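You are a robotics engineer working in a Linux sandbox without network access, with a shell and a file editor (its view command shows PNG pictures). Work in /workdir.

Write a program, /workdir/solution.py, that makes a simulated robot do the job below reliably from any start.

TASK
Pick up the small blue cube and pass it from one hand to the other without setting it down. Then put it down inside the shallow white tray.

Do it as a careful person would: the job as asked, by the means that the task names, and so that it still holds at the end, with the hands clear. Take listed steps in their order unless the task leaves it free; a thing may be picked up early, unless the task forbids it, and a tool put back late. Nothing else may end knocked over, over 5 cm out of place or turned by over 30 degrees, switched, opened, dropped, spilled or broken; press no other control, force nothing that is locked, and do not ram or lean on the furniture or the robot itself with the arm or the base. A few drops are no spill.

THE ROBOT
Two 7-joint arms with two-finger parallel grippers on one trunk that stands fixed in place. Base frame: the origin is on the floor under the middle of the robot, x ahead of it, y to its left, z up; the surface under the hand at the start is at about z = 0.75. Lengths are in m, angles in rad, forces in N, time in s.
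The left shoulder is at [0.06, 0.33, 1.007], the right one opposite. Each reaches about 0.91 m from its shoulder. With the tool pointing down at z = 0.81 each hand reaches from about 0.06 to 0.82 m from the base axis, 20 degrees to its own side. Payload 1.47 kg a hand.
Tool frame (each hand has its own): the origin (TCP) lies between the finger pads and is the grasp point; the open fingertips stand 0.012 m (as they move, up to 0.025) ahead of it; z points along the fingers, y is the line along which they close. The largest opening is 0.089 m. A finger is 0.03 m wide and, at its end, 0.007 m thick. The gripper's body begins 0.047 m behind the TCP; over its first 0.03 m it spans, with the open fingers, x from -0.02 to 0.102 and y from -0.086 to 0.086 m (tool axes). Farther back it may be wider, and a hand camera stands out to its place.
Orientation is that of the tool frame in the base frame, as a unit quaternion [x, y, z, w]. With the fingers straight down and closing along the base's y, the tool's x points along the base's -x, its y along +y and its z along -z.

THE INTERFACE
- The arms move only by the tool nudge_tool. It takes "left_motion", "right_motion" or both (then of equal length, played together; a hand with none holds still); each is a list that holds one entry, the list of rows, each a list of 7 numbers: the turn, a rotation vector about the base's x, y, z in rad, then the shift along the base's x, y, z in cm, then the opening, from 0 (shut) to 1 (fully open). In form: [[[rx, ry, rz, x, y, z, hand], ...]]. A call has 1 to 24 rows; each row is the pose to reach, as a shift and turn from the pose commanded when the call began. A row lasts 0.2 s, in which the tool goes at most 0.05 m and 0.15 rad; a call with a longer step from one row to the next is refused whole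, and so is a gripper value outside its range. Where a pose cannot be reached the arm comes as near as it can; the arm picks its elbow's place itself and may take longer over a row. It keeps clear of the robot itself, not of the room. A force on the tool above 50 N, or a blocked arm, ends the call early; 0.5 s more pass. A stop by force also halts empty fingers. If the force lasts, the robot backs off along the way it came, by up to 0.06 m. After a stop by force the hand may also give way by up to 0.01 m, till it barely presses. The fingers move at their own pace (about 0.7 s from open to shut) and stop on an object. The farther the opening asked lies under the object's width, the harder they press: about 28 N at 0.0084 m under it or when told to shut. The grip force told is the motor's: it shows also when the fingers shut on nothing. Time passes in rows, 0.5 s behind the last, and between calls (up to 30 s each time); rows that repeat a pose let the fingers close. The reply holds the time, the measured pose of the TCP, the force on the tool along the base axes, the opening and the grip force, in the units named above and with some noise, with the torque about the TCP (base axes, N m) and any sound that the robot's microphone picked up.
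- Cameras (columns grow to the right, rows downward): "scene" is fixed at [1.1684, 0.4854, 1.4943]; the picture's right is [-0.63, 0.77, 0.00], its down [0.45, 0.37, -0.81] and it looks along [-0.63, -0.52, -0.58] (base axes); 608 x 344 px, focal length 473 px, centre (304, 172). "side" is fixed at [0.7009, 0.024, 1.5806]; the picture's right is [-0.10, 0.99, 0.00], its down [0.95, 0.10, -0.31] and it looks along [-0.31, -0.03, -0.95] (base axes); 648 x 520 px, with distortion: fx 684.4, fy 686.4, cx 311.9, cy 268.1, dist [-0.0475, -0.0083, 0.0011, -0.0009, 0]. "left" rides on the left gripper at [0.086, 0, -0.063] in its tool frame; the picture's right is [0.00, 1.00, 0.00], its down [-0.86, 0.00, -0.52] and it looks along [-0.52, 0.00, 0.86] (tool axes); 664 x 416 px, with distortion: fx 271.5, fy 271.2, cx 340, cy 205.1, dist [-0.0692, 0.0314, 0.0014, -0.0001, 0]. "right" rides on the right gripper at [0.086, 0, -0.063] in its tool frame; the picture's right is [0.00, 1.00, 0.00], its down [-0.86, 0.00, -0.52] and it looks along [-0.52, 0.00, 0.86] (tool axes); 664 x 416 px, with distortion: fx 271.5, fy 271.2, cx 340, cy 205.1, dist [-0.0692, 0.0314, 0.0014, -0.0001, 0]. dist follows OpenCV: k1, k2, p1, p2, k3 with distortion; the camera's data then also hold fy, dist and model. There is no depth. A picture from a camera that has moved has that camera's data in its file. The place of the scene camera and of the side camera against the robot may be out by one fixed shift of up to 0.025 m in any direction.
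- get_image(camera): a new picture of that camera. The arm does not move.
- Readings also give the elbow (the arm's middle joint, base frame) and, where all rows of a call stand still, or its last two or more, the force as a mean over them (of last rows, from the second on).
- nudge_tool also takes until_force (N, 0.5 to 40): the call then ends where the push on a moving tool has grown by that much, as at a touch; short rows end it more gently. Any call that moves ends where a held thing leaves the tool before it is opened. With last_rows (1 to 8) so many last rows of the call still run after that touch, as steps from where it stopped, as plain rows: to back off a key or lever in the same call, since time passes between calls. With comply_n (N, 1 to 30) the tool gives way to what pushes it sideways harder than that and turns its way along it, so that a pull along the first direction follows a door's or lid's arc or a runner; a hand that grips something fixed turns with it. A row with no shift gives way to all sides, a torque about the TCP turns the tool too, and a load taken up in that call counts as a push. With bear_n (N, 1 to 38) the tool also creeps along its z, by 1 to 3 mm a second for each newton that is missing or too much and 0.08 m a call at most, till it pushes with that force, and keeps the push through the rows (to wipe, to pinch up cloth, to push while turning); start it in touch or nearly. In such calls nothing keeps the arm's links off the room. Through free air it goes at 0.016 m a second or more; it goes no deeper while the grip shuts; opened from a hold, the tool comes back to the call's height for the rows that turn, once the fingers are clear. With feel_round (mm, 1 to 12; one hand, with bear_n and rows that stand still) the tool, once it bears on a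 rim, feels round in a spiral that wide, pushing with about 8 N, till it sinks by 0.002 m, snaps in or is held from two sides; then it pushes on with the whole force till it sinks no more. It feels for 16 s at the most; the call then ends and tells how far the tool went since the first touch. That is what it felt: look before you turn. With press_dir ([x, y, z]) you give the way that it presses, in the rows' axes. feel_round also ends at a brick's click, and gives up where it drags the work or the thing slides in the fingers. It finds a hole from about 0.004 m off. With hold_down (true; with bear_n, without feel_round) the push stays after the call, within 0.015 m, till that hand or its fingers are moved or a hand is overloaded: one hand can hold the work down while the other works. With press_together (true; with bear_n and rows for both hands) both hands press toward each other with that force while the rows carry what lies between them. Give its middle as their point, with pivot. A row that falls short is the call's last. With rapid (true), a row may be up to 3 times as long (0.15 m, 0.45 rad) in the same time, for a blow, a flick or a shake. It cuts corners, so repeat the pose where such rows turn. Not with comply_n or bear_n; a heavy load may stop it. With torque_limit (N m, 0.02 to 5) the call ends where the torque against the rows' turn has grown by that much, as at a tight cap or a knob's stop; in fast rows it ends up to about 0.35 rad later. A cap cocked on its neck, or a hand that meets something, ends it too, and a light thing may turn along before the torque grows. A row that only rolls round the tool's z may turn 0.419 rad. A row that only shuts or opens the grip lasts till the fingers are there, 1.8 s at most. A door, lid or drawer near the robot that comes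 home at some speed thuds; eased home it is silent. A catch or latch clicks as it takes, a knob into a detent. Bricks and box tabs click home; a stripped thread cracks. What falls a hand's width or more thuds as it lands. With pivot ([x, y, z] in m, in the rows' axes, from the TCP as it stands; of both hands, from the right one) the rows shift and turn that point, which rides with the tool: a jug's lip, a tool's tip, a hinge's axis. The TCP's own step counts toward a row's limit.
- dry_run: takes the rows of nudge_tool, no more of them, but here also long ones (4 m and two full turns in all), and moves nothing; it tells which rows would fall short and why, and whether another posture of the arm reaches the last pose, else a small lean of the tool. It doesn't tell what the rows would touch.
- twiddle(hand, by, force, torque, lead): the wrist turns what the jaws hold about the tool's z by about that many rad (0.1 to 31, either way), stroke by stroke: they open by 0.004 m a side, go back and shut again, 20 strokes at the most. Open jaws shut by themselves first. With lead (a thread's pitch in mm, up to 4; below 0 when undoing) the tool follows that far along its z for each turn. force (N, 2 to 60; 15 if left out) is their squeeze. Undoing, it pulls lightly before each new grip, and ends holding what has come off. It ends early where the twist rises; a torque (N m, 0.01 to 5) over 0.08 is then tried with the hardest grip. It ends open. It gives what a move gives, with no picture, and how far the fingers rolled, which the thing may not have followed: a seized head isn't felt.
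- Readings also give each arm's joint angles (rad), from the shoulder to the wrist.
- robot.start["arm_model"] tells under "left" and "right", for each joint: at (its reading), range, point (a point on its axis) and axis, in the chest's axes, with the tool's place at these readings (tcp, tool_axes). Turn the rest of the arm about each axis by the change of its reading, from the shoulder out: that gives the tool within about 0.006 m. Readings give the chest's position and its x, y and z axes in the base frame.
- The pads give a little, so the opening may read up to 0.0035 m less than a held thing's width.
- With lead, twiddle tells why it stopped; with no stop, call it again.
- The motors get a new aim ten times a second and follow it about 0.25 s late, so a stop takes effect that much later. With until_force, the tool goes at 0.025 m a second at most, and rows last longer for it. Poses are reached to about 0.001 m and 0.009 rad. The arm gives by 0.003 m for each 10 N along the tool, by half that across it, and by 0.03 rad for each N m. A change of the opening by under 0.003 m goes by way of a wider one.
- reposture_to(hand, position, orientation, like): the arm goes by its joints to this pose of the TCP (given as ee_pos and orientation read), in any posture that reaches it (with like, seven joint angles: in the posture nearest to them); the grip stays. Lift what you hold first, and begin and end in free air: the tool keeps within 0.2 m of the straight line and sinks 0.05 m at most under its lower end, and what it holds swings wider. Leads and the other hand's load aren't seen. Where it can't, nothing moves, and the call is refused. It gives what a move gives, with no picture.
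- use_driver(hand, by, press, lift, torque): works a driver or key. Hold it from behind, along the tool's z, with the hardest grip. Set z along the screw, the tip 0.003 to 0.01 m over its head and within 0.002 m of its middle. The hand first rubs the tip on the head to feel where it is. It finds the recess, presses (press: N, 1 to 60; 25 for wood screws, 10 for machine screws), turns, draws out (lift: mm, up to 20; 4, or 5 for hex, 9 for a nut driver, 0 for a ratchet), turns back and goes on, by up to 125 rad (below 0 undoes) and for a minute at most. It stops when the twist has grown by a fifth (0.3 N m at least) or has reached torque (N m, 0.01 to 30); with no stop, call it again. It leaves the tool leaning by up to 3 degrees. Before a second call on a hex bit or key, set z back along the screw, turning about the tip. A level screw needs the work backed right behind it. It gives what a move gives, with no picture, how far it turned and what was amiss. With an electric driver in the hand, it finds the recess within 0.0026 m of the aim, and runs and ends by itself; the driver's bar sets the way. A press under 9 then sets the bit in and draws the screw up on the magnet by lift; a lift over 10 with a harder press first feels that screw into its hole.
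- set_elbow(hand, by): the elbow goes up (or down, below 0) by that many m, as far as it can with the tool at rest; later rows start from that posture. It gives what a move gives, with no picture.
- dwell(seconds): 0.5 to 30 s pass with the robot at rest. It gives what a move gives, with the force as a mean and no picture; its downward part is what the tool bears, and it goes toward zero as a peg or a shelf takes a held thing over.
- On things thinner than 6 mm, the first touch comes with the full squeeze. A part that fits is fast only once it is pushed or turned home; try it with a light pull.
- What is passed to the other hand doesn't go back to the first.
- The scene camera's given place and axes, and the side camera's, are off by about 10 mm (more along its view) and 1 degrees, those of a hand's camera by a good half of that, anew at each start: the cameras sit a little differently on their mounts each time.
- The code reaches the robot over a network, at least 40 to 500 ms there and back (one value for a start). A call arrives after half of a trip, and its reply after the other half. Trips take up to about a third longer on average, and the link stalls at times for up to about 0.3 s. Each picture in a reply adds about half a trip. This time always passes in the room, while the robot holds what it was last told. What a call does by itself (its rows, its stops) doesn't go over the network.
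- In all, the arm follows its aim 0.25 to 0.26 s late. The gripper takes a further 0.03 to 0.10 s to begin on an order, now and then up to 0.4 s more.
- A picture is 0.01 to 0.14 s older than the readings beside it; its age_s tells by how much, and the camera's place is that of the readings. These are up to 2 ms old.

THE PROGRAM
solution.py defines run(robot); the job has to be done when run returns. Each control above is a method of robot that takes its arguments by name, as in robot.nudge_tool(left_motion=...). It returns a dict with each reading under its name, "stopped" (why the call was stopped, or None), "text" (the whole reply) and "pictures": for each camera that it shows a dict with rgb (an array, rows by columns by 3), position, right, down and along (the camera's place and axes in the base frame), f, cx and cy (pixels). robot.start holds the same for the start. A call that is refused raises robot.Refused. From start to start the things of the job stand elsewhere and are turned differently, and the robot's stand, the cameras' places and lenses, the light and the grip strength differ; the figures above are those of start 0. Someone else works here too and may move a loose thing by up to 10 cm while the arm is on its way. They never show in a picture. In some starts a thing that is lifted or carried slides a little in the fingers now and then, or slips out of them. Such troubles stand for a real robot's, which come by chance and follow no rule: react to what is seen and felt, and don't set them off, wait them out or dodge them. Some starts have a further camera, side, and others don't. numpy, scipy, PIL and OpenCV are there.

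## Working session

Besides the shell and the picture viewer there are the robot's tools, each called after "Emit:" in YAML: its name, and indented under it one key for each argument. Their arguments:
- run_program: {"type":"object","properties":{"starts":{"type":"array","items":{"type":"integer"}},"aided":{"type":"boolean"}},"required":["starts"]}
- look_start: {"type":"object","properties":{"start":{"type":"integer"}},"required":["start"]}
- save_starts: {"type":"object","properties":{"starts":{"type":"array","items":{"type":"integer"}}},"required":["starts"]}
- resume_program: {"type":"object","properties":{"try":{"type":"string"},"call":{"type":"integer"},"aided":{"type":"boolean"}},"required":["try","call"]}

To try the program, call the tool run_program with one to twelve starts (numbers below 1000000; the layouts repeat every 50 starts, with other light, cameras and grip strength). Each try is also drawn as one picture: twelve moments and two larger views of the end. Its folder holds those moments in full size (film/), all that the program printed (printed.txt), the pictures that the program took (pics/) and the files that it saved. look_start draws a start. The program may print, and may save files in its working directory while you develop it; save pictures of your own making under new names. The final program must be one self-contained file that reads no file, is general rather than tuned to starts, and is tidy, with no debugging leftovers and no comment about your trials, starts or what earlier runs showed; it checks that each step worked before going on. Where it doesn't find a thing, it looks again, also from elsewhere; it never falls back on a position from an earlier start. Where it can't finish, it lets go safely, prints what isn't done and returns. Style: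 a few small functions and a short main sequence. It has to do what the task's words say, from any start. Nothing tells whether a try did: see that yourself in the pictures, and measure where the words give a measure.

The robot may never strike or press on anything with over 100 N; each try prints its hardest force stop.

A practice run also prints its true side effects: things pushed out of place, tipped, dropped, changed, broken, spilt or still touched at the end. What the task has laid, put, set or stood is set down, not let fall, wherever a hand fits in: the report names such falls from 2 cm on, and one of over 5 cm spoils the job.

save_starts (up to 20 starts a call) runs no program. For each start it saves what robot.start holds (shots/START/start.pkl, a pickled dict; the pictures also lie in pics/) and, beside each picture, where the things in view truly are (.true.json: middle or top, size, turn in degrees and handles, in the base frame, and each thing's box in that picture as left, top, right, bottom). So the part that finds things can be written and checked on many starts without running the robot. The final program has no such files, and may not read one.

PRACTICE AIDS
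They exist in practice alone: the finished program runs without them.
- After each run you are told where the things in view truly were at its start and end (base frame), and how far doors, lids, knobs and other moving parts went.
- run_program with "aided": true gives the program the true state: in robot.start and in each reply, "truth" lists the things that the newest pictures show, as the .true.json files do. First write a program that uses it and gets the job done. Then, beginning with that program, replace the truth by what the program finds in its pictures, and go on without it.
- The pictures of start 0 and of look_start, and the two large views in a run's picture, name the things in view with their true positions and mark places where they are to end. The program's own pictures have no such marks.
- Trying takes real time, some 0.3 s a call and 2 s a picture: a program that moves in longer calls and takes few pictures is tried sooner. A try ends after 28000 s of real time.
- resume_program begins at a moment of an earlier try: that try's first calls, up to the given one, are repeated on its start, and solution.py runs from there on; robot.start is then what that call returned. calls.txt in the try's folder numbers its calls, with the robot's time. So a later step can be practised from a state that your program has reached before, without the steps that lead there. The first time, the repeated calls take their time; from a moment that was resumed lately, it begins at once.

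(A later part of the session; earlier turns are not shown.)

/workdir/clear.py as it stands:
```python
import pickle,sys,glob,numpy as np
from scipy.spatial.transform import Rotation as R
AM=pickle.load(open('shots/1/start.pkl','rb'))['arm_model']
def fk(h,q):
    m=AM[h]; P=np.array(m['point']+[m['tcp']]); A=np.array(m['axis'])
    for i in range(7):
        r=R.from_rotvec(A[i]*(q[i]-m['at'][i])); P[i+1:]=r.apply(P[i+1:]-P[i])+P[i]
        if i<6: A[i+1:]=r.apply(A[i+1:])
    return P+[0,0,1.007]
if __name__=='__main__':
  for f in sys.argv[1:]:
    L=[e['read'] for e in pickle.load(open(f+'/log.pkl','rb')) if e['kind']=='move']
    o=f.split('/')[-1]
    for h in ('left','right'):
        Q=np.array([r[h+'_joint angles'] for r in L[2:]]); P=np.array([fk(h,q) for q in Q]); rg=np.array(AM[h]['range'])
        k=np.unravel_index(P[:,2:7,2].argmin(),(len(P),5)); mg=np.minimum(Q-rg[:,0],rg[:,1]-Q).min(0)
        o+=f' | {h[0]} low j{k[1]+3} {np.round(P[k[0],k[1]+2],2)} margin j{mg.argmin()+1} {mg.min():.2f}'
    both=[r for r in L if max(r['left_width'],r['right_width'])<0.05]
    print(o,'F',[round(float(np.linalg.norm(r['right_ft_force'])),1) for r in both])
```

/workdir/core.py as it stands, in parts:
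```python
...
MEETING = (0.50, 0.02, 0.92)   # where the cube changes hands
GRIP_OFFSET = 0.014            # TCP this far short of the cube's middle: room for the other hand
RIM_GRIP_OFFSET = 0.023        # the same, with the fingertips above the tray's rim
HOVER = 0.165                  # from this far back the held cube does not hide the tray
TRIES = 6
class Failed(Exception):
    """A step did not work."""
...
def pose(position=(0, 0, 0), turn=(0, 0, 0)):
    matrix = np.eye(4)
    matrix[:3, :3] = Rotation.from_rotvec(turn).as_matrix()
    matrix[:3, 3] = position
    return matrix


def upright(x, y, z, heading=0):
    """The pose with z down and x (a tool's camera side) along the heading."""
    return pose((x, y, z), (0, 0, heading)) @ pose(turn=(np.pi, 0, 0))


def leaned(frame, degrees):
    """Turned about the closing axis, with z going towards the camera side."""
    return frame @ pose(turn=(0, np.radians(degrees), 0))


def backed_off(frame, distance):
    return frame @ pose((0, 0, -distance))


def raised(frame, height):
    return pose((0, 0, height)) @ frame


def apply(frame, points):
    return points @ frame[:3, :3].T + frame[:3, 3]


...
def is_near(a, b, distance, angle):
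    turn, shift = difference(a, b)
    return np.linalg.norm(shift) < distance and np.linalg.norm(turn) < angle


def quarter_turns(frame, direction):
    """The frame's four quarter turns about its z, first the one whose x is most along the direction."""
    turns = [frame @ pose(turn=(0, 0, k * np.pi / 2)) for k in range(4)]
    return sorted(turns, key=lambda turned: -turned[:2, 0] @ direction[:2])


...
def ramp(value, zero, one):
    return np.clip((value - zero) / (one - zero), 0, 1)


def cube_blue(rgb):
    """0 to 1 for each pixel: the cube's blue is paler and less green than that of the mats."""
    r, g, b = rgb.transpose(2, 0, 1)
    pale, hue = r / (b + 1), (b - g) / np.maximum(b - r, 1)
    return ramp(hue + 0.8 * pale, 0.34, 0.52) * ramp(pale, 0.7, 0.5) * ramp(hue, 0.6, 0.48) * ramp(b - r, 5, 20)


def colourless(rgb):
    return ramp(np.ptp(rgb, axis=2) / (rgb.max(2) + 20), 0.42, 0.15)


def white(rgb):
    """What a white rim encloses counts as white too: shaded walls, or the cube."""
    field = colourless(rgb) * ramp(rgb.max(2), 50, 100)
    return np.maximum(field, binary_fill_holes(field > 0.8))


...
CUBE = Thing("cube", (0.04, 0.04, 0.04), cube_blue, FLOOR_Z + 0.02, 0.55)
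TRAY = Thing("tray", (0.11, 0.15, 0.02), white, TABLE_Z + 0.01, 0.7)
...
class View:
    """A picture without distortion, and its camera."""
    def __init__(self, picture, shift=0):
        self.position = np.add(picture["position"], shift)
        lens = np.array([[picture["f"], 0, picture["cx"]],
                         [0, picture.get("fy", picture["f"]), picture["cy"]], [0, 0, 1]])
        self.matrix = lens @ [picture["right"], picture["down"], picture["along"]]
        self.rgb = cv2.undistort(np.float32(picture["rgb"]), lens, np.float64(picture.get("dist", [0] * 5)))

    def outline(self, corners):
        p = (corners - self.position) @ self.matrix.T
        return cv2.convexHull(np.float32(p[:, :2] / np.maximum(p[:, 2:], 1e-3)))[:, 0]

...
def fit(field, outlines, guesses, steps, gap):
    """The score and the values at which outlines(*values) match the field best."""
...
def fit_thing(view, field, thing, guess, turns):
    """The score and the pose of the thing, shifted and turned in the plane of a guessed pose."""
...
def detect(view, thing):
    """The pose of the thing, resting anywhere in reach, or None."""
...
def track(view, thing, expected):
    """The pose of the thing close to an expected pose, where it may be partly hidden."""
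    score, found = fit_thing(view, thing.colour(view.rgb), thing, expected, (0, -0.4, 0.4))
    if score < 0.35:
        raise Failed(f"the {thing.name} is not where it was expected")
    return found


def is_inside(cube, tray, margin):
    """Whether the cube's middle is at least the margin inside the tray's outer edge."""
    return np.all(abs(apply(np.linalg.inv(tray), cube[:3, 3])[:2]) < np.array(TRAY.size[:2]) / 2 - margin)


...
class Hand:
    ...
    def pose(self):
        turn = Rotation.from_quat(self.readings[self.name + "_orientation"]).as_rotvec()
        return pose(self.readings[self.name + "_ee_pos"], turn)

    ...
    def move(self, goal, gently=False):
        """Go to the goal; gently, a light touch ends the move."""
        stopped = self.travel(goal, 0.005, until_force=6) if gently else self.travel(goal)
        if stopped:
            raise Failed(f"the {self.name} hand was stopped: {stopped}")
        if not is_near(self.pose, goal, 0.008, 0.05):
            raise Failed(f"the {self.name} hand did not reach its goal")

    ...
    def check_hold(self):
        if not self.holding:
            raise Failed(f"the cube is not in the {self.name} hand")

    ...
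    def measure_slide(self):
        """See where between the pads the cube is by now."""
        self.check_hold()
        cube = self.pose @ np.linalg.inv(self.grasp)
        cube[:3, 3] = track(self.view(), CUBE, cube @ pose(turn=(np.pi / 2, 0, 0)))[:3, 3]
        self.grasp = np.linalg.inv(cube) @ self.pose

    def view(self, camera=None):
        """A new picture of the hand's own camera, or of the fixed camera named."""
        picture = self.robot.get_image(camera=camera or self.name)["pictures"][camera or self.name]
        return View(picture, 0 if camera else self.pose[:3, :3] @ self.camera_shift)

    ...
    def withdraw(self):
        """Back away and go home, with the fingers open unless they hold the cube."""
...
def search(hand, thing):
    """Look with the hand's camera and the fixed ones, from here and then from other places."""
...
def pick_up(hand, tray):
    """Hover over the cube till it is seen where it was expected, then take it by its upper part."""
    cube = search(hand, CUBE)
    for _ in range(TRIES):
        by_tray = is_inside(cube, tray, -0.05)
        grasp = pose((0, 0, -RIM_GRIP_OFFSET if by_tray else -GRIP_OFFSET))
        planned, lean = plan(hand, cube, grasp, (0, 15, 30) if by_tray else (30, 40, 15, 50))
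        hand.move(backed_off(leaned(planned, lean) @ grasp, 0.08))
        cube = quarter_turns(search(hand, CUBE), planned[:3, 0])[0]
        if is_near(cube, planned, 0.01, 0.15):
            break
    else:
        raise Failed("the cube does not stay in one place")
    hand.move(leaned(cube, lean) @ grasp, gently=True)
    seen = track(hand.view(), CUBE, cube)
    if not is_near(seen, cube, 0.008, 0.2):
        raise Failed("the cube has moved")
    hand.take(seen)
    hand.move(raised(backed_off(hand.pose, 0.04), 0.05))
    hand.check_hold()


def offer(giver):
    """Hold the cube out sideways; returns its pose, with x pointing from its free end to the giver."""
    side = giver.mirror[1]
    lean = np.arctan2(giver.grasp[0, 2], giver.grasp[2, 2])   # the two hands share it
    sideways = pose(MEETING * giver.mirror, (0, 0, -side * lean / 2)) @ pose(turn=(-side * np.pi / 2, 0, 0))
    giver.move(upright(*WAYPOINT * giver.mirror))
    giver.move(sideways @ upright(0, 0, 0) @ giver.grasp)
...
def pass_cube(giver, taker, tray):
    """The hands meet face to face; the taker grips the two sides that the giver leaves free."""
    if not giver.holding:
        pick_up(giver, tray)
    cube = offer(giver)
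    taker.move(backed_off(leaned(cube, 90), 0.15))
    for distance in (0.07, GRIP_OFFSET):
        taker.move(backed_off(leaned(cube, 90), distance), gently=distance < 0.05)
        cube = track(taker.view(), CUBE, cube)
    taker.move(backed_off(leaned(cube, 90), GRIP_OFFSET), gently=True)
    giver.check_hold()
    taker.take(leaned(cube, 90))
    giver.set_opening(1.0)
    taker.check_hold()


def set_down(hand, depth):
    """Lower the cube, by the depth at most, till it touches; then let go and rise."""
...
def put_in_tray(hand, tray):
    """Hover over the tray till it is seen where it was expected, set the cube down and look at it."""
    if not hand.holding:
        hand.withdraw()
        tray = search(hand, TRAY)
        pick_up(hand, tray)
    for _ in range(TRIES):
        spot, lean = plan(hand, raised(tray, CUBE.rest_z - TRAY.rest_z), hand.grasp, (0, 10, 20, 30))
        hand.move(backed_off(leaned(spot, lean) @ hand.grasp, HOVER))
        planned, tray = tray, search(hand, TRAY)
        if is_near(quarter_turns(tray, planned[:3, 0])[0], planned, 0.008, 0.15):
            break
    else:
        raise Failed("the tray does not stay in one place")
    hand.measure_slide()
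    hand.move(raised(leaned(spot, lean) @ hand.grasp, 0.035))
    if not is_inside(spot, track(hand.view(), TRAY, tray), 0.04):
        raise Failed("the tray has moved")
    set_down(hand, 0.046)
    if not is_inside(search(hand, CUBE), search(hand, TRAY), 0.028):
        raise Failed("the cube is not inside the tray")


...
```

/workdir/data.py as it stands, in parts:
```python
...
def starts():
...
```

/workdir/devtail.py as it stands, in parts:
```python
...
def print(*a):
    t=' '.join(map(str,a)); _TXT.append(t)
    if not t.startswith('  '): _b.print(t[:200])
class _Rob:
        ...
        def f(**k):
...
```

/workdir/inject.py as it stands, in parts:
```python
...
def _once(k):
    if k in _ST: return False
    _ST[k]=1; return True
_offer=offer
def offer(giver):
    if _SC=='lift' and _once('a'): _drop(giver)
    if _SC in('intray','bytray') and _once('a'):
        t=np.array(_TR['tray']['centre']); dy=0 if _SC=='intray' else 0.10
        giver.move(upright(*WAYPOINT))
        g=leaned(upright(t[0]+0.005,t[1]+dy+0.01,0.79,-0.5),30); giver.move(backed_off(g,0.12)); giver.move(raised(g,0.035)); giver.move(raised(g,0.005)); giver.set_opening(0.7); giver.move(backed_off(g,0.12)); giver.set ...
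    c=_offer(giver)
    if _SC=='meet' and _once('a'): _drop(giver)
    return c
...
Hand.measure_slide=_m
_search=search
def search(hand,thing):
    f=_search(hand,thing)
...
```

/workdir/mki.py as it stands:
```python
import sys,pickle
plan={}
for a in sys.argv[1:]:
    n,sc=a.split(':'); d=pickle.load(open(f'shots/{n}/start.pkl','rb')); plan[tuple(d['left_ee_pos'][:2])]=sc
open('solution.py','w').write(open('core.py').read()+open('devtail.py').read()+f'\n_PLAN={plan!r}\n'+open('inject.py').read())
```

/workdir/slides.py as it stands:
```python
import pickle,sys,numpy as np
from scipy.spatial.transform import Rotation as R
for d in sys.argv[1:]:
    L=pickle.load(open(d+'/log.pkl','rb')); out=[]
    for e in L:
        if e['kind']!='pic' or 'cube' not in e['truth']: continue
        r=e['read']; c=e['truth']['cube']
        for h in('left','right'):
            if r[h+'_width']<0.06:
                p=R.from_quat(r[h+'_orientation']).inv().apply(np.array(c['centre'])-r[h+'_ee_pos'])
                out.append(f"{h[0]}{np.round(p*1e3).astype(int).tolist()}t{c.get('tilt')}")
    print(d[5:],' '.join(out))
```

```bash
cd /workdir && grep -n "tray\|left the" runs/009_start18/trace.txt | cut -c1-125 | sed 's/F\[[^]]*\]//' | head -24; python3 showfit.py runs/009_start18 | sed -n 11,22p | sed 's/np.float64//g'
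```

```text
6:   fit tray [ 0.5718 -0.0856  0.76  ] h-0 ERR [1.8 4.4 8. ] 4 tilt None right score 0.56
7:   fit tray [ 0.5676 -0.0703  0.76  ] h-0 ERR [-2.4 19.7  8. ] 4 tilt None side score 0.95
31:   fit tray [ 0.5709 -0.0917  0.76  ] h0 ERR [ 0.9 -1.7  8. ] 4 tilt None left score 0.70
33:   fit tray [ 0.5703 -0.0915  0.76  ] h-180 ERR [ 0.3 -1.5  8. ] 4 tilt None left score 0.70
34:   fit tray [ 0.5822 -0.069   0.76  ] h-0 ERR [12.2 21.   8. ] 4 tilt None scene score 0.97
36:   fit tray [ 0.5697 -0.0921  0.76  ] h0 ERR [-0.3 -2.1  8. ] 4 tilt None left score 0.67
37:   fit tray [ 0.5826 -0.0693  0.76  ] h180 ERR [12.6 20.7  8. ] 4 tilt None scene score 0.97
40:   track tray [ 0.5677 -0.0699  0.76  ] h180 ERR [-2.3 20.1  8. ] 4 tilt None left score 0.29
41:put_in_tray: the tray is not where it was expected
46:   fit tray [ 0.5704 -0.0912  0.76  ] h-0 ERR [ 0.4 -1.2  8. ] 4 tilt None left score 0.69
47:   fit tray [ 0.5826 -0.0692  0.76  ] h180 ERR [12.6 20.8  8. ] 4 tilt None scene score 0.97
49:   fit tray [ 0.5673 -0.0701  0.76  ] h2 ERR [-2.7 19.9  8. ] 6 tilt None side score 0.81
51:   fit tray [ 0.5706 -0.0915  0.76  ] h0 ERR [ 0.6 -1.5  8. ] 4 tilt None left score 0.70
52:   fit tray [ 0.5826 -0.0689  0.76  ] h-0 ERR [12.6 21.1  8. ] 4 tilt None scene score 0.97
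54:   fit tray [ 0.5675 -0.0706  0.76  ] h-1 ERR [-2.5 19.4  8. ] 3 tilt None side score 0.81
56:   fit tray [ 0.582  -0.0693  0.76  ] h-0 ERR [12.  20.7  8. ] 4 tilt None scene score 0.97
58:   fit tray [ 0.5673 -0.0696  0.76  ] h-178 ERR [-2.7 20.4  8. ] 6 tilt None side score 0.80
59:put_in_tray: the tray does not stay in one place
64:   fit tray [ 0.5826 -0.0693  0.76  ] h-0 ERR [12.6 20.7  8. ] 4 tilt None scene score 0.97
66:   fit tray [ 0.5675 -0.0707  0.76  ] h-1 ERR [-2.5 19.3  8. ] 3 tilt None side score 0.81
68:   fit tray [ 0.5822 -0.0691  0.76  ] h-0 ERR [12.2 20.9  8. ] 4 tilt None scene score 0.97
70:   fit tray [ 0.5669 -0.0712  0.76  ] h-1 ERR [-3.1 18.8  8. ] 3 tilt None side score 0.81
72:   fit tray [ 0.5825 -0.069   0.76  ] h180 ERR [12.5 21.   8. ] 4 tilt None scene score 0.97
74:   fit tray [ 0.5676 -0.0709  0.76  ] h179 ERR [-2.4 19.1  8. ] 3 tilt None side score 0.81
10 left [('cube', (0.78))]
11 left [('cube', (0.76))]
12 left [('tray', (0.7)), ('tray', (0.27))]
13 left [('tray', (0.7)), ('tray', (0.35))]
14 side [('tray', (0.49)), ('tray', (0.24))]
15 scene [('tray', (0.2)), ('tray', (0.97))]
16 left [('tray', (0.67)), ('tray', (0.26))]
17 side [('tray', (0.49)), ('tray', (0.22))]
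18 scene [('tray', (0.21)), ('tray', (0.97))]
19 left [('cube', (0.88))]
20 left [('tray', (0.29))]
21 left [('tray', (0.69)), ('tray', (0.26))]
```

```bash
cd /workdir && python3 showfit.py runs/009_start18 12 16 20 22 && python3 -c "
import cv2
a=cv2.imread('view/fit.png'); cv2.imwrite('view/fit.png',cv2.resize(a,None,fx=0.8,fy=0.8,interpolation=cv2.INTER_AREA))"
```

```text
(no output)
```

View /workdir/view/fit.png

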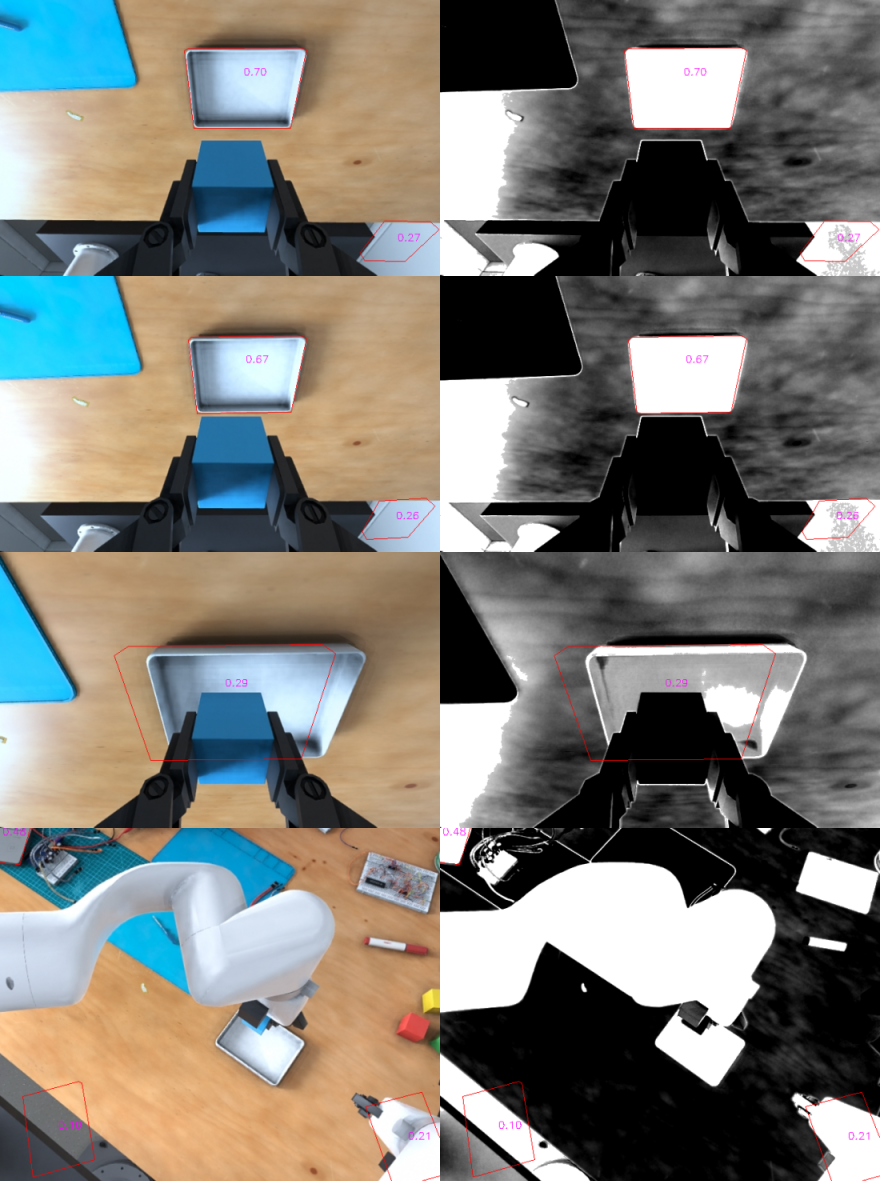

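```bash
cd /workdir && cat > corpus.py <<'EOF'
import pickle,glob,numpy as np,core as C,data
from scipy.spatial.transform import Rotation as R
def items(thing):
    """key, picture, camera position, true centre, fits"""
    for d in sorted(glob.glob('runs/*'))[1:]:
        try: L=pickle.load(open(d+'/log.pkl','rb'))
        except Exception: continue
        sh={e['cam']:e['calib'] for e in L if 'calib' in e}
        for i,e in enumerate([e for e in L if e['kind']=='pic']):
            fs=[f for f in e.get('fits',[]) if f[0]==thing]
            if fs and thing in e['truth'] and np.ndim(fs[0][1])==2 and (i<24):
                yield (d[5:],i,e['cam']),e['pic'],fs[0][5],np.array(e['truth'][thing]['centre']),fs
    for s,d,cube,tray,boxes in data.starts():
        for cam,p in d['pictures'].items():
            t=tray if thing=='tray' else cube and cube['centre']
            if t is not None and (cam,thing) in boxes: yield (f's{s}',0,cam),p,np.array(p['position']),np.array(t),[]
EOF
cat > caststat.py <<'EOF'
import corpus,core as C,numpy as np,cv2,pickle
rows=[]
for key,pic,pos,true,fs in corpus.items('tray'):
    if fs and len(fs[0][2])==3: continue
    v=C.View(pic); v.position=pos
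    sc,m=C.fit_thing(v,C.white(v.rgb),C.TRAY,C.upright(*true[:2],0.76),(0,))
    if sc<0.6: continue
    def mask(k):
        im=np.zeros(v.rgb.shape[:2],np.uint8); cv2.fillConvexPoly(im,v.outline(C.apply(m,C.UNIT_BOX*C.TRAY.size*k)).astype(np.int32),1); return (im>0)&(v.rgb.max(2)>0)
    i=np.median(v.rgb[mask(0.9)],0); o=np.median(v.rgb[mask(1.35)&~mask(1.1)],0)
    rows.append((key,i,o))
pickle.dump(rows,open('/tmp/cast.pkl','wb'))
I=np.array([r[1] for r in rows]);O=np.array([r[2] for r in rows]); P=[0,2,10,50,90,98,100]
print(len(rows))
for n,A in(('tray',I),('wood',O)):
    print(n,'log r/b',np.percentile(np.log(A[:,0]/A[:,2]),P).round(2),'log g/sqrt(rb)',np.percentile(np.log(A[:,1]/np.sqrt(A[:,0]*A[:,2])),P).round(2),'max',np.percentile(A.max(1),P).round())
    print('   signed sat',np.percentile((A[:,0]-A[:,2])/(A.max(1)+20),P).round(2))
d=np.log(O[:,0]/O[:,2])-np.log(I[:,0]/I[:,2]); print('diff',np.percentile(d,P).round(2))
for cam in('left','right','side','scene'):
    k=[r[0][2]==cam for r in rows]; print(cam,np.percentile(np.log(I[k,0]/I[k,2]),P).round(2),np.percentile(np.log(O[k,0]/O[k,2]),P).round(2))
EOF
python3 caststat.py
```

```text
265
tray log r/b [-0.34 -0.29 -0.21 -0.12 -0.04  0.    0.06] log g/sqrt(rb) [-0.03 -0.01 -0.01  0.01  0.04  0.07  0.08] max [120. 137. 165. 201. 231. 249. 255.]
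   signed sat [-0.26 -0.23 -0.17 -0.1  -0.04  0.    0.05]
wood log r/b [0.29 0.46 0.58 0.69 0.78 0.83 0.86] log g/sqrt(rb) [-0.16 -0.02  0.03  0.05  0.07  0.08  0.1 ] max [121. 138. 147. 171. 193. 214. 225.]
   signed sat [0.22 0.33 0.39 0.45 0.49 0.51 0.53]
diff [0.41 0.61 0.73 0.81 0.91 0.97 1.01]
left [-0.29 -0.29 -0.26 -0.11 -0.03  0.03  0.06] [0.36 0.36 0.48 0.69 0.79 0.84 0.85]
right [-0.34 -0.29 -0.24 -0.12 -0.04 -0.03  0.03] [0.29 0.47 0.57 0.7  0.77 0.82 0.86]
side [-0.32 -0.24 -0.18 -0.12 -0.04  0.    0.01] [0.49 0.56 0.61 0.69 0.8  0.83 0.84]
scene [-0.24 -0.23 -0.2  -0.12 -0.04 -0.01  0.03] [0.56 0.56 0.58 0.67 0.76 0.79 0.8 ]
```

```bash
cd /workdir && python3 - <<'EOF'
s=open('core.py').read()
def rep(a,b):
    global s
    assert s.count(a)==1,a
    s=s.replace(a,b)
rep('''    return ramp(np.ptp(rgb, axis=2) / (rgb.max(2) + 20), 0.42, 0.15)
''','''    balanced = rgb * [1.06, 1, 0.94]   # daylight is a little blue
    return ramp(np.ptp(balanced, axis=2) / (balanced.max(2) + 20), 0.38, 0.2)
''')
open('core.py','w').write(s)
EOF
cat > evalc.py <<'EOF'
import sys,pickle,numpy as np,core as C,corpus
from multiprocessing import Pool
name=sys.argv[1]; TH=C.TRAY if name=='tray' else C.CUBE
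AUG={'none':(1,1,1),'blue':(.94,1,1.06),'warm':(1.06,1,.94),'green':(.96,1.04,.96),'pink':(1.04,.96,1.04),'dark':(.7,.7,.7),'bright':(1.25,1.25,1.25)}
AUG={k:AUG[k] for k in sys.argv[2:]}
def one(a):
    key,pic,pos,true,fs=a; out={}
    for n,g in AUG.items():
        v=C.View(dict(pic,rgb=np.clip(pic['rgb']*np.array(g),0,255))); v.position=pos
        rec=[]; ft=C.fit_thing
        def spy(*k):
            r=ft(*k); rec.append(r); return r
        C.fit_thing=spy
        if fs and len(fs[0][2])==3: C.fit_thing(v,TH.colour(v.rgb),TH,fs[0][1],(0,-.4,.4))
        else: C.detect(v,TH)
        C.fit_thing=ft
        out[n]=[(s,np.linalg.norm(m[:2,3]-true[:2])) for s,m in rec]
    grp=key[2] if key[2] in('side','scene') else 'start' if key[0][0]=='s' else 'track' if len(fs[0][2])==3 else 'home' if key[1]<6 else 'hover'
    return key,grp,out
if __name__=='__main__':
    R=Pool(2).map(one,[a for a in corpus.items(name) if not(a[0][0][0]=='s' and a[0][2] in('left','right'))],4)
    for n in AUG:
        for grp in ('hover','track','home','side','scene'):
            rs=[o[n] for k,g,o in R if g==grp]
            if not rs: continue
            lim=0.008 if grp in('hover','track') else 0.05
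            tr=np.array([max([s for s,e in o if e<lim],default=0) for o in rs]); fa=np.array([max([s for s,e in o if e>=lim],default=0) for o in rs])
            print(n,grp,len(rs),'low',np.sort(tr)[:3].round(2),'pct',np.percentile(tr,[10,25,50]).round(2),'found',(tr>(0.35 if grp=='track' else TH.least_score)).sum(),'false',np.sort(fa)[::-1][:3].round(2))
    pickle.dump(R,open(f'/tmp/R_{name}.pkl','wb'))
EOF
time python3 evalc.py tray none blue warm bright
```

```text
none hover 87 low [0.   0.83 0.83] pct [0.89 0.99 1.  ] found 86 false [0.63 0.52 0.52]
none track 32 low [0.65 0.74 0.75] pct [0.76 0.77 0.79] found 32 false [0 0 0]
none home 33 low [0.34 0.39 0.4 ] pct [0.56 0.67 0.75] found 23 false [0.41 0.38 0.36]
none side 57 low [0. 0. 0.] pct [0.84 1.   1.  ] found 51 false [0.61 0.59 0.57]
none scene 39 low [0.67 0.69 0.82] pct [0.9  0.98 1.  ] found 37 false [0.56 0.48 0.46]
blue hover 87 low [0.   0.7  0.72] pct [0.83 0.94 0.99] found 86 false [0.62 0.51 0.51]
blue track 32 low [0.55 0.66 0.68] pct [0.74 0.76 0.79] found 32 false [0 0 0]
blue home 33 low [0.   0.13 0.34] pct [0.38 0.56 0.71] found 18 false [0.37 0.36 0.34]
blue side 57 low [0. 0. 0.] pct [0.42 0.98 1.  ] found 50 false [0.61 0.59 0.56]
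blue scene 39 low [0.   0.8  0.84] pct [0.86 0.94 0.98] found 38 false [0.55 0.49 0.47]
warm hover 87 low [0.   0.   0.73] pct [0.84 0.96 1.  ] found 85 false [0.65 0.54 0.54]
warm track 32 low [0.67 0.67 0.69] pct [0.69 0.73 0.76] found 32 false [0 0 0]
warm home 33 low [0.32 0.39 0.41] pct [0.54 0.66 0.81] found 22 false [0.42 0.42 0.4 ]
warm side 57 low [0. 0. 0.] pct [0.81 0.95 1.  ] found 52 false [0.62 0.59 0.58]
warm scene 39 low [0.58 0.7  0.76] pct [0.77 0.89 0.98] found 38 false [0.55 0.51 0.49]
bright hover 87 low [0.4  0.82 0.85] pct [0.89 0.97 1.  ] found 86 false [0.61 0.51 0.49]
bright track 32 low [0.64 0.74 0.76] pct [0.76 0.78 0.79] found 32 false [0 0 0]
bright home 33 low [0.   0.39 0.42] pct [0.46 0.66 0.79] found 21 false [0.42 0.41 0.41]
bright side 57 low [0. 0. 0.] pct [0. 1. 1.] found 50 false [0.57 0.53 0.53]
bright scene 39 low [0.93 0.93 0.96] pct [0.97 0.99 1.  ] found 39 false [0.62 0.59 0.53]
real	5m23.640s
user	10m23.594s
sys	0m7.537s
```

```bash
cd /workdir && python3 - <<'EOF'
import pickle,numpy as np
for k,g,o in pickle.load(open('/tmp/R_tray.pkl','rb')):
    lim=0.008 if g in('hover','track') else 0.05
    for n in('none','warm'):
        t=max([s for s,e in o[n] if e<lim],default=0); f=max([(s,e) for s,e in o[n] if e>=lim],default=(0,0))
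        if (g=='hover' and t<0.75) or (f[0]>0.56 and n=='none'): print(k,g,n,round(t,2),np.round(f,2))
EOF
time python3 evalc.py cube none blue warm green pink
```

```text
('006_start11', 3, 'side') side none 1.0 [0.61 0.55]
('006_start8', 17, 'right') hover none 0 [0.28 0.4 ]
('006_start8', 17, 'right') hover warm 0 [0 0]
('007_start19', 17, 'right') hover none 1.0 [0.63 0.67]
('008_start27', 13, 'right') hover warm 0.73 [0.44 0.63]
('008_start27', 14, 'right') hover warm 0 [0.47 0.01]
('009_start29', 3, 'side') side none 1.0 [0.59 0.65]
('s7', 0, 'side') side none 1.0 [0.57 0.58]
('s19', 0, 'side') side none 1.0 [0.57 0.76]
none hover 88 low [0.45 0.86 0.88] pct [0.98 0.99 1.  ] found 87 false [0.32 0.29 0.23]
none track 114 low [0.7 0.7 0.7] pct [0.73 0.74 0.76] found 114 false [0 0 0]
none home 36 low [0.46 0.7  0.71] pct [0.78 0.93 0.95] found 35 false [0 0 0]
none side 74 low [0.8  0.86 0.87] pct [0.88 0.91 0.97] found 74 false [0.35 0.16 0.15]
none scene 37 low [0.   0.   0.62] pct [0.7  0.79 0.88] found 35 false [0.4  0.38 0.37]
blue hover 88 low [0.47 0.69 0.86] pct [0.94 0.97 0.99] found 87 false [0.35 0.34 0.32]
blue track 114 low [0.69 0.69 0.7 ] pct [0.72 0.74 0.76] found 114 false [0 0 0]
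blue home 36 low [0.47 0.67 0.7 ] pct [0.73 0.88 0.97] found 35 false [0.42 0.42 0.41]
blue side 74 low [0.75 0.81 0.83] pct [0.84 0.92 0.96] found 74 false [0.37 0.37 0.37]
blue scene 37 low [0.  0.  0.5] pct [0.63 0.79 0.88] found 33 false [0.43 0.41 0.38]
warm hover 88 low [0.42 0.7  0.82] pct [0.89 0.96 0.99] found 87 false [0.28 0.   0.  ]
warm track 114 low [0.65 0.67 0.68] pct [0.71 0.73 0.76] found 114 false [0 0 0]
warm home 36 low [0.43 0.66 0.68] pct [0.79 0.81 0.93] found 35 false [0 0 0]
warm side 74 low [0.79 0.79 0.83] pct [0.84 0.87 0.94] found 74 false [0.32 0.18 0.17]
warm scene 37 low [0.   0.   0.51] pct [0.67 0.75 0.83] found 34 false [0.37 0.35 0.33]
green hover 88 low [0. 0. 0.] pct [0.57 0.65 0.76] found 82 false [0.28 0.   0.  ]
green track 114 low [0.42 0.44 0.49] pct [0.54 0.61 0.69] found 114 false [0 0 0]
green home 36 low [0. 0. 0.] pct [0.23 0.5  0.61] found 25 false [0 0 0]
green side 74 low [0. 0. 0.] pct [0.53 0.61 0.68] found 65 false [0.36 0.   0.  ]
green scene 37 low [0.   0.   0.21] pct [0.44 0.57 0.66] found 30 false [0.27 0.26 0.  ]
pink hover 88 low [0.47 0.85 0.87] pct [0.91 0.94 0.98] found 87 false [0.36 0.33 0.33]
pink track 114 low [0.64 0.65 0.66] pct [0.69 0.72 0.75] found 114 false [0 0 0]
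pink home 36 low [0.47 0.68 0.68] pct [0.68 0.91 0.96] found 35 false [0.47 0.43 0.43]
pink side 74 low [0.66 0.75 0.76] pct [0.81 0.9  0.93] found 74 false [0.41 0.39 0.39]
pink scene 37 low [0. 0. 0.] pct [0.   0.74 0.84] found 30 false [0.48 0.44 0.43]
real	3m15.555s
user	6m10.815s
sys	0m8.392s
```

```bash
cd /workdir && cat > cubestat.py <<'EOF'
import corpus,core as C,numpy as np,cv2,pickle
rows=[]
for key,pic,pos,true,fs in corpus.items('cube'):
    if true[2]>0.78 or true[1]<0: continue
    v=C.View(pic); v.position=pos
    if fs:
        sc,m=max(((f[3],f[4]) for f in fs),key=lambda a:a[0])
    else:
        m=C.detect(v,C.CUBE)
        if m is None: continue
    def mask(k):
        im=np.zeros(v.rgb.shape[:2],np.uint8); cv2.fillConvexPoly(im,v.outline(C.apply(m,C.UNIT_BOX*C.CUBE.size*k)).astype(np.int32),1); return (im>0)&(v.rgb.max(2)>0)
    r,g,b=cv2.GaussianBlur(v.rgb,(0,0),0.7).transpose(2,0,1); pale,hue=r/(b+1),(b-g)/np.maximum(b-r,1); q=hue+.8*pale
    i=mask(0.8); o=mask(1.6)&~mask(1.2)&(b>r*1.5)
    if o.sum()<30: continue
    rows.append((key,[np.percentile(q[i],20),np.percentile(q[o],80),np.percentile(pale[i],80),np.percentile(hue[i],80)]))
P=[0,2,10,50,90,98,100]
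for grp in(('left','right'),('side',),('scene',)):
    A=np.array([r[1] for r in rows if r[0][2] in grp]); print(grp,len(A))
    for n,a in zip(('cube q20','mat q80','cube pale80','cube hue80'),A.T): print('  ',n,np.percentile(a,P).round(2))
EOF
python3 cubestat.py
```

```text
('left', 'right') 180
   cube q20 [0.44 0.49 0.51 0.54 0.56 0.57 0.59]
   mat q80 [0.21 0.22 0.24 0.28 0.34 0.42 0.56]
   cube pale80 [0.22 0.22 0.24 0.27 0.34 0.39 0.47]
   cube hue80 [0.28 0.29 0.32 0.35 0.39 0.41 0.44]
('side',) 72
   cube q20 [0.51 0.52 0.53 0.54 0.57 0.58 0.58]
   mat q80 [0.22 0.23 0.25 0.28 0.31 0.35 0.38]
   cube pale80 [0.22 0.24 0.25 0.28 0.31 0.38 0.4 ]
   cube hue80 [0.24 0.26 0.31 0.35 0.38 0.38 0.4 ]
('scene',) 35
   cube q20 [0.5  0.5  0.51 0.53 0.56 0.57 0.57]
   mat q80 [0.22 0.23 0.26 0.3  0.4  0.43 0.45]
   cube pale80 [0.25 0.25 0.25 0.28 0.39 0.42 0.45]
   cube hue80 [0.33 0.33 0.34 0.38 0.4  0.42 0.42]
```

```bash
cd /workdir && python3 slides.py runs/009_start18 | tr ' ' '\n' | paste -sd' ' | sed 's/, /,/g' | tr ' ' '\n' | uniq | paste -sd' '; grep -B3 -A16 "held thing left" runs/009_start18/trace.txt | cut -c1-120 | sed 's/F\[[^]]*\]//' | head -24; python3 clear.py runs/009_*
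```

```text
009_start18 r[-2,0,17]t90 l[-3,0,21]t179 l[-3,0,20]t179 l[-3,1,20]t179 l[-3,0,21]t179 l[-5,0,33]t174 l[-4,0,33]t174 l[-3,-1,33]t174 l[-3,-1,32]t174 l[-4,0,33]t174 l[-3,0,35]t169 l[-2,0,35]t169 l[-2,-1,35]t169 l[-4,0,41]t169 l[-4,0,40]t169 l[-4,0,41]t169 l[-3,-2,40]t169 l[-3,-1,40]t169 l[-3,1,39]t169 l[-4,-1,41]t169 l[-3,0,40]t169 l[-3,0,41]t169 l[-3,-1,40]t169 l[-3,0,40]t169 l[0,0,47]t158 l[-1,0,48]t158 l[0,0,48]t158 l[0,0,47]t158 l[-1,0,47]t158 l[-1,0,48]t158 l[0,0,48]t158 l[0,-1,48]t158 l[0,0,25]t89 l[1,-1,25]t89 l[1,0,24]t89 l[1,0,25]t89 l[2,0,25]t89 l[1,0,24]t89
   t156.4 nudge l [0.5849, -0.0725, 1.0316] w0.04  q[0.6, 0.9, 0.2, 0.6, -0.2, 1.7, 0.7] 
   t159.9 nudge l [0.5436, 0.3318, 0.942] w0.04  q[0.0, -0.1, -0.0, 2.3, 0.0, 0.7, -0.0] 
   t160.9 repos l [0.5402, 0.3303, 0.9401] w0.04  q[0.0, -0.1, -0.0, 2.3, 0.0, 0.7, 0.0] 
   t163.6 nudge l [0.5591, 0.1027, 0.9493] w0.0001  q[0.2, 0.2, 0.2, 1.9, -0.1, 1.0, 0.5] stopped in 
put_in_tray: the left hand was stopped: stopped in row 10 (left hand): the held thing left the tool; the commanded pose 
   t165.1 nudge l [0.5591, 0.1059, 0.9496] w0.0888  q[0.2, 0.2, 0.2, 1.9, -0.1, 1.0, 0.5] 
   t167.1 nudge l [0.5501, 0.1047, 1.0305] w0.0888  q[0.2, 0.1, 0.2, 1.7, -0.1, 1.2, 0.5] 
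   t169.6 nudge l [0.5414, 0.3313, 0.9364] w0.0888  q[0.0, -0.1, -0.0, 2.3, 0.0, 0.7, -0.0] 
   t170.5 repos l [0.5398, 0.3301, 0.9403] w0.0888  q[0.0, -0.1, -0.0, 2.3, 0.0, 0.7, -0.0] 
   fit tray [ 0.5685 -0.0709  0.76  ] h-1 ERR [-1.5 19.1  8. ] 3 tilt None side score 0.87
   fit cube [ 0.5921 -0.0652  0.772 ] h9 ERR [-1.9 19.8 -2. ] 1 tilt 90 side score 0.98
   t177.0 nudge l [0.5946, -0.0649, 0.8751] w0.0888  q[0.4, 0.8, 0.3, 1.2, -0.2, 1.2, -0.7] 
   fit cube [ 0.5937 -0.0836  0.772 ] h-79 ERR [-0.3  1.4 -2. ] 3 tilt 90 left score 0.70
   fit cube [0.9068 0.2877 0.772 ] h-92 ERR [312.8 372.7  -2. ] -10 tilt 90 left score 0.10
   t178.9 nudge l [0.5929, -0.0832, 0.8745] w0.0888  q[0.5, 0.8, 0.3, 1.1, -0.2, 1.2, -0.6] 
   fit cube [ 0.5935 -0.0833  0.772 ] h10 ERR [-0.5  1.7 -2. ] 2 tilt 90 left score 0.95
   fit cube [0.5923 0.2204 0.772 ] h-1 ERR [ -1.7 305.4  -2. ] -9 tilt 90 left score 0.29
   fit cube [0.8725 0.2261 0.772 ] h8 ERR [278.5 311.1  -2. ] -0 tilt 90 left score 0.27
   t183.7 nudge l [0.5936, -0.0839, 0.7945] w0.0888  q[0.5, 0.9, 0.3, 1.2, -0.3, 1.1, -0.6] 
   track cube [ 0.5927 -0.0814  0.772 ] h-79 ERR [-1.3  3.6 -2. ] 3 tilt 90 left score 0.85
   t185.9 nudge l [0.5931, -0.0839, 0.7944] w0.0402  q[0.5, 0.9, 0.3, 1.2, -0.3, 1.1, -0.6] 
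009_start18 | l low j7 [0.44 0.19 0.92] margin j7 0.31 | r low j7 [0.59 0.09 0.91] margin j4 0.66 F [2.1]
009_start29 | l low j7 [0.62 0.22 0.91] margin j4 0.65 | r low j7 [ 0.44 -0.19  0.92] margin j7 0.33 F [1.0]
009_start30 | l low j7 [0.53 0.1  0.91] margin j4 0.83 | r low j7 [ 0.5  -0.2   0.92] margin j7 0.41 F [1.4]
009_start33 | l low j7 [0.65 0.23 0.91] margin j4 0.71 | r low j7 [ 0.5  -0.14  0.92] margin j7 0.41 F [3.1]
```

```bash
cd /workdir && python3 - <<'EOF'
s=open('core.py').read()
def rep(a,b):
    global s
    assert s.count(a)==1,a
    s=s.replace(a,b)
rep("0.34, 0.52)","0.33, 0.5)")
rep('''GRIP_OFFSET = 0.014            # TCP this far short of the cube's middle: room for the other hand
RIM_GRIP_OFFSET = 0.023        # the same, with the fingertips above the tray's rim
''','''PICK_OFFSET = 0.014            # TCP this far short of the cube's middle: leaning fingers clear the table
RIM_OFFSET = 0.023             # the same, to clear the tray's rim
TAKE_OFFSET = 0.008            # the same for the taker: upright fingers clear the tray's floor
''')
rep("-RIM_GRIP_OFFSET if by_tray else -GRIP_OFFSET","-RIM_OFFSET if by_tray else -PICK_OFFSET")
rep("for distance in (0.07, GRIP_OFFSET):","for distance in (0.07, TAKE_OFFSET):")
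rep("leaned(cube, 90), GRIP_OFFSET)","leaned(cube, 90), TAKE_OFFSET)")
rep('''        planned, tray = tray, search(hand, TRAY)
        if is_near(quarter_turns(tray, planned[:3, 0])[0], planned, 0.008, 0.15):
            break
    else:
        raise Failed("the tray does not stay in one place")
    hand.measure_slide()
''','''        hand.check_hold()
        tray = search(hand, TRAY)
        planned, spot = spot, quarter_turns(raised(tray, CUBE.rest_z - TRAY.rest_z), spot[:3, 0])[0]
        if is_near(spot, planned, 0.03, 0.2):
            break
    else:
        raise Failed("the tray does not stay in one place")
    hand.measure_slide()
''')
open('core.py','w').write(s)
s=open('inject.py').read()
rep("    c=_offer(giver)\n","    if _SC in('rotp','rotm') and _once('a'): giver.grasp=giver.grasp@pose((0,0,0.01 if _SC=='rotp' else 0),(0,0.35 if _SC=='rotp' else -0.35,0))\n    c=_offer(giver)\n")
open('inject.py','w').write(s)
EOF
sed -n '/^def put_in_tray/,/^def attempt/p' core.py
python3 - <<'EOF'
import pickle,numpy as np, core as C
from scipy.spatial.transform import Rotation as R
L=pickle.load(open('runs/009_start18/log.pkl','rb')); sh={e['cam']:e['calib'] for e in L if 'calib' in e}; seen=set()
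for e in L:
    if e['kind']!='pic' or e['cam']!='left' or e['read']['left_width']>0.06: continue
    r=e['read']; c=e['truth']['cube']; T=C.pose(r['left_ee_pos'],R.from_quat(r['left_orientation']).as_rotvec())
    p=C.apply(np.linalg.inv(T),np.array(c['centre']))
    k=round(p[2]*300)
    if k in seen: continue
    seen.add(k)
    v=C.View(e['pic'],T[:3,:3]@sh['left']); q=C.pose(turn=(np.pi/2,0,0))
    sc,m=C.fit_thing(v,C.cube_blue(v.rgb),C.CUBE,T@C.pose((0,0,0.008))@q,(0,-.4,.4)); g=np.linalg.inv(T)@m
    print(f"{sc:.2f} est{np.round(g[[0,2],3]*1e3).astype(int).tolist()} true{np.round(p[[0,2]]*1e3).astype(int).tolist()}")
EOF
```

```text
def put_in_tray(hand, tray):
    """Hover over the tray till it is seen where it was expected, set the cube down and look at it."""
    if not hand.holding:
        hand.withdraw()
        tray = search(hand, TRAY)
        pick_up(hand, tray)
    for _ in range(TRIES):
        spot, lean = plan(hand, raised(tray, CUBE.rest_z - TRAY.rest_z), hand.grasp, (0, 10, 20, 30))
        hand.move(backed_off(leaned(spot, lean) @ hand.grasp, HOVER))
        hand.check_hold()
        tray = search(hand, TRAY)
        planned, spot = spot, quarter_turns(raised(tray, CUBE.rest_z - TRAY.rest_z), spot[:3, 0])[0]
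        if is_near(spot, planned, 0.03, 0.2):
            break
    else:
        raise Failed("the tray does not stay in one place")
    hand.measure_slide()
    hand.move(raised(leaned(spot, lean) @ hand.grasp, 0.035))
    if not is_inside(spot, track(hand.view(), TRAY, tray), 0.04):
        raise Failed("the tray has moved")
    set_down(hand, 0.046)
    if not is_inside(search(hand, CUBE), search(hand, TRAY), 0.028):
        raise Failed("the cube is not inside the tray")


def attempt(hands, step, *arguments):
0.84 est[-4, 21] true[-3, 21]
0.82 est[-4, 29] true[-5, 33]
0.90 est[-2, 33] true[-3, 35]
0.89 est[-5, 39] true[-4, 41]
0.85 est[1, 48] true[0, 47]
0.89 est[1, 22] true[0, 25]
0.89 est[1, 24] true[1, 25]
```

```bash
cd /workdir && python3 - <<'EOF'
s=open('core.py').read()
a=s.index('def put_in_tray'); b=s.index('def attempt')
s=s[:a]+'''def aim_at(hand, tray):
    """The tool's pose that stands the held cube in the middle of the tray."""
    spot, lean = plan(hand, raised(tray, CUBE.rest_z - TRAY.rest_z), hand.grasp, (0, 10, 20, 30))
    return leaned(spot, lean) @ hand.grasp


def put_in_tray(hand, tray):
    """Hover over the tray till it is seen where it was expected, set the cube down and look at it."""
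    if not hand.holding:
        hand.withdraw()
        tray = search(hand, TRAY)
        pick_up(hand, tray)
    for _ in range(TRIES):
        hand.move(backed_off(aim_at(hand, tray), HOVER))
        hand.measure_slide()
        expected, tray = tray, search(hand, TRAY)
        if is_inside(expected, tray, 0.025):
            break
    else:
        raise Failed("the tray does not stay in one place")
    hand.move(raised(aim_at(hand, tray), 0.035))
    if not is_inside(tray, track(hand.view(), TRAY, tray), 0.04):
        raise Failed("the tray has moved")
    set_down(hand, 0.046)
    if not is_inside(search(hand, CUBE), search(hand, TRAY), 0.028):
        raise Failed("the cube is not inside the tray")


'''+s[b:]
s=s.replace('''def is_inside(cube, tray, margin):
    """Whether the cube's middle is at least the margin inside the tray's outer edge."""
    return np.all(abs(apply(np.linalg.inv(tray), cube[:3, 3])[:2])''','''def is_inside(frame, tray, margin):
    """Whether the frame's origin is at least the margin inside the tray's outer edge."""
    return np.all(abs(apply(np.linalg.inv(tray), frame[:3, 3])[:2])''')
open('core.py','w').write(s)
s=open('inject.py').read()
s=s.replace("_search=search\n","""_plan=plan
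def plan(hand,target,grasp,leans):
    if _SC=='lean' and leans[1]==10: leans=(20,)
    if _SC=='lean' and leans[1:2]==(40,): leans=(50,)
    return _plan(hand,target,grasp,leans)
_search=search
""")
open('inject.py','w').write(s)
EOF
python3 mki.py 31:rotp 34:rotm 18:mirror 20:lean; python3 -m py_compile solution.py
```

```text
(no output)
```

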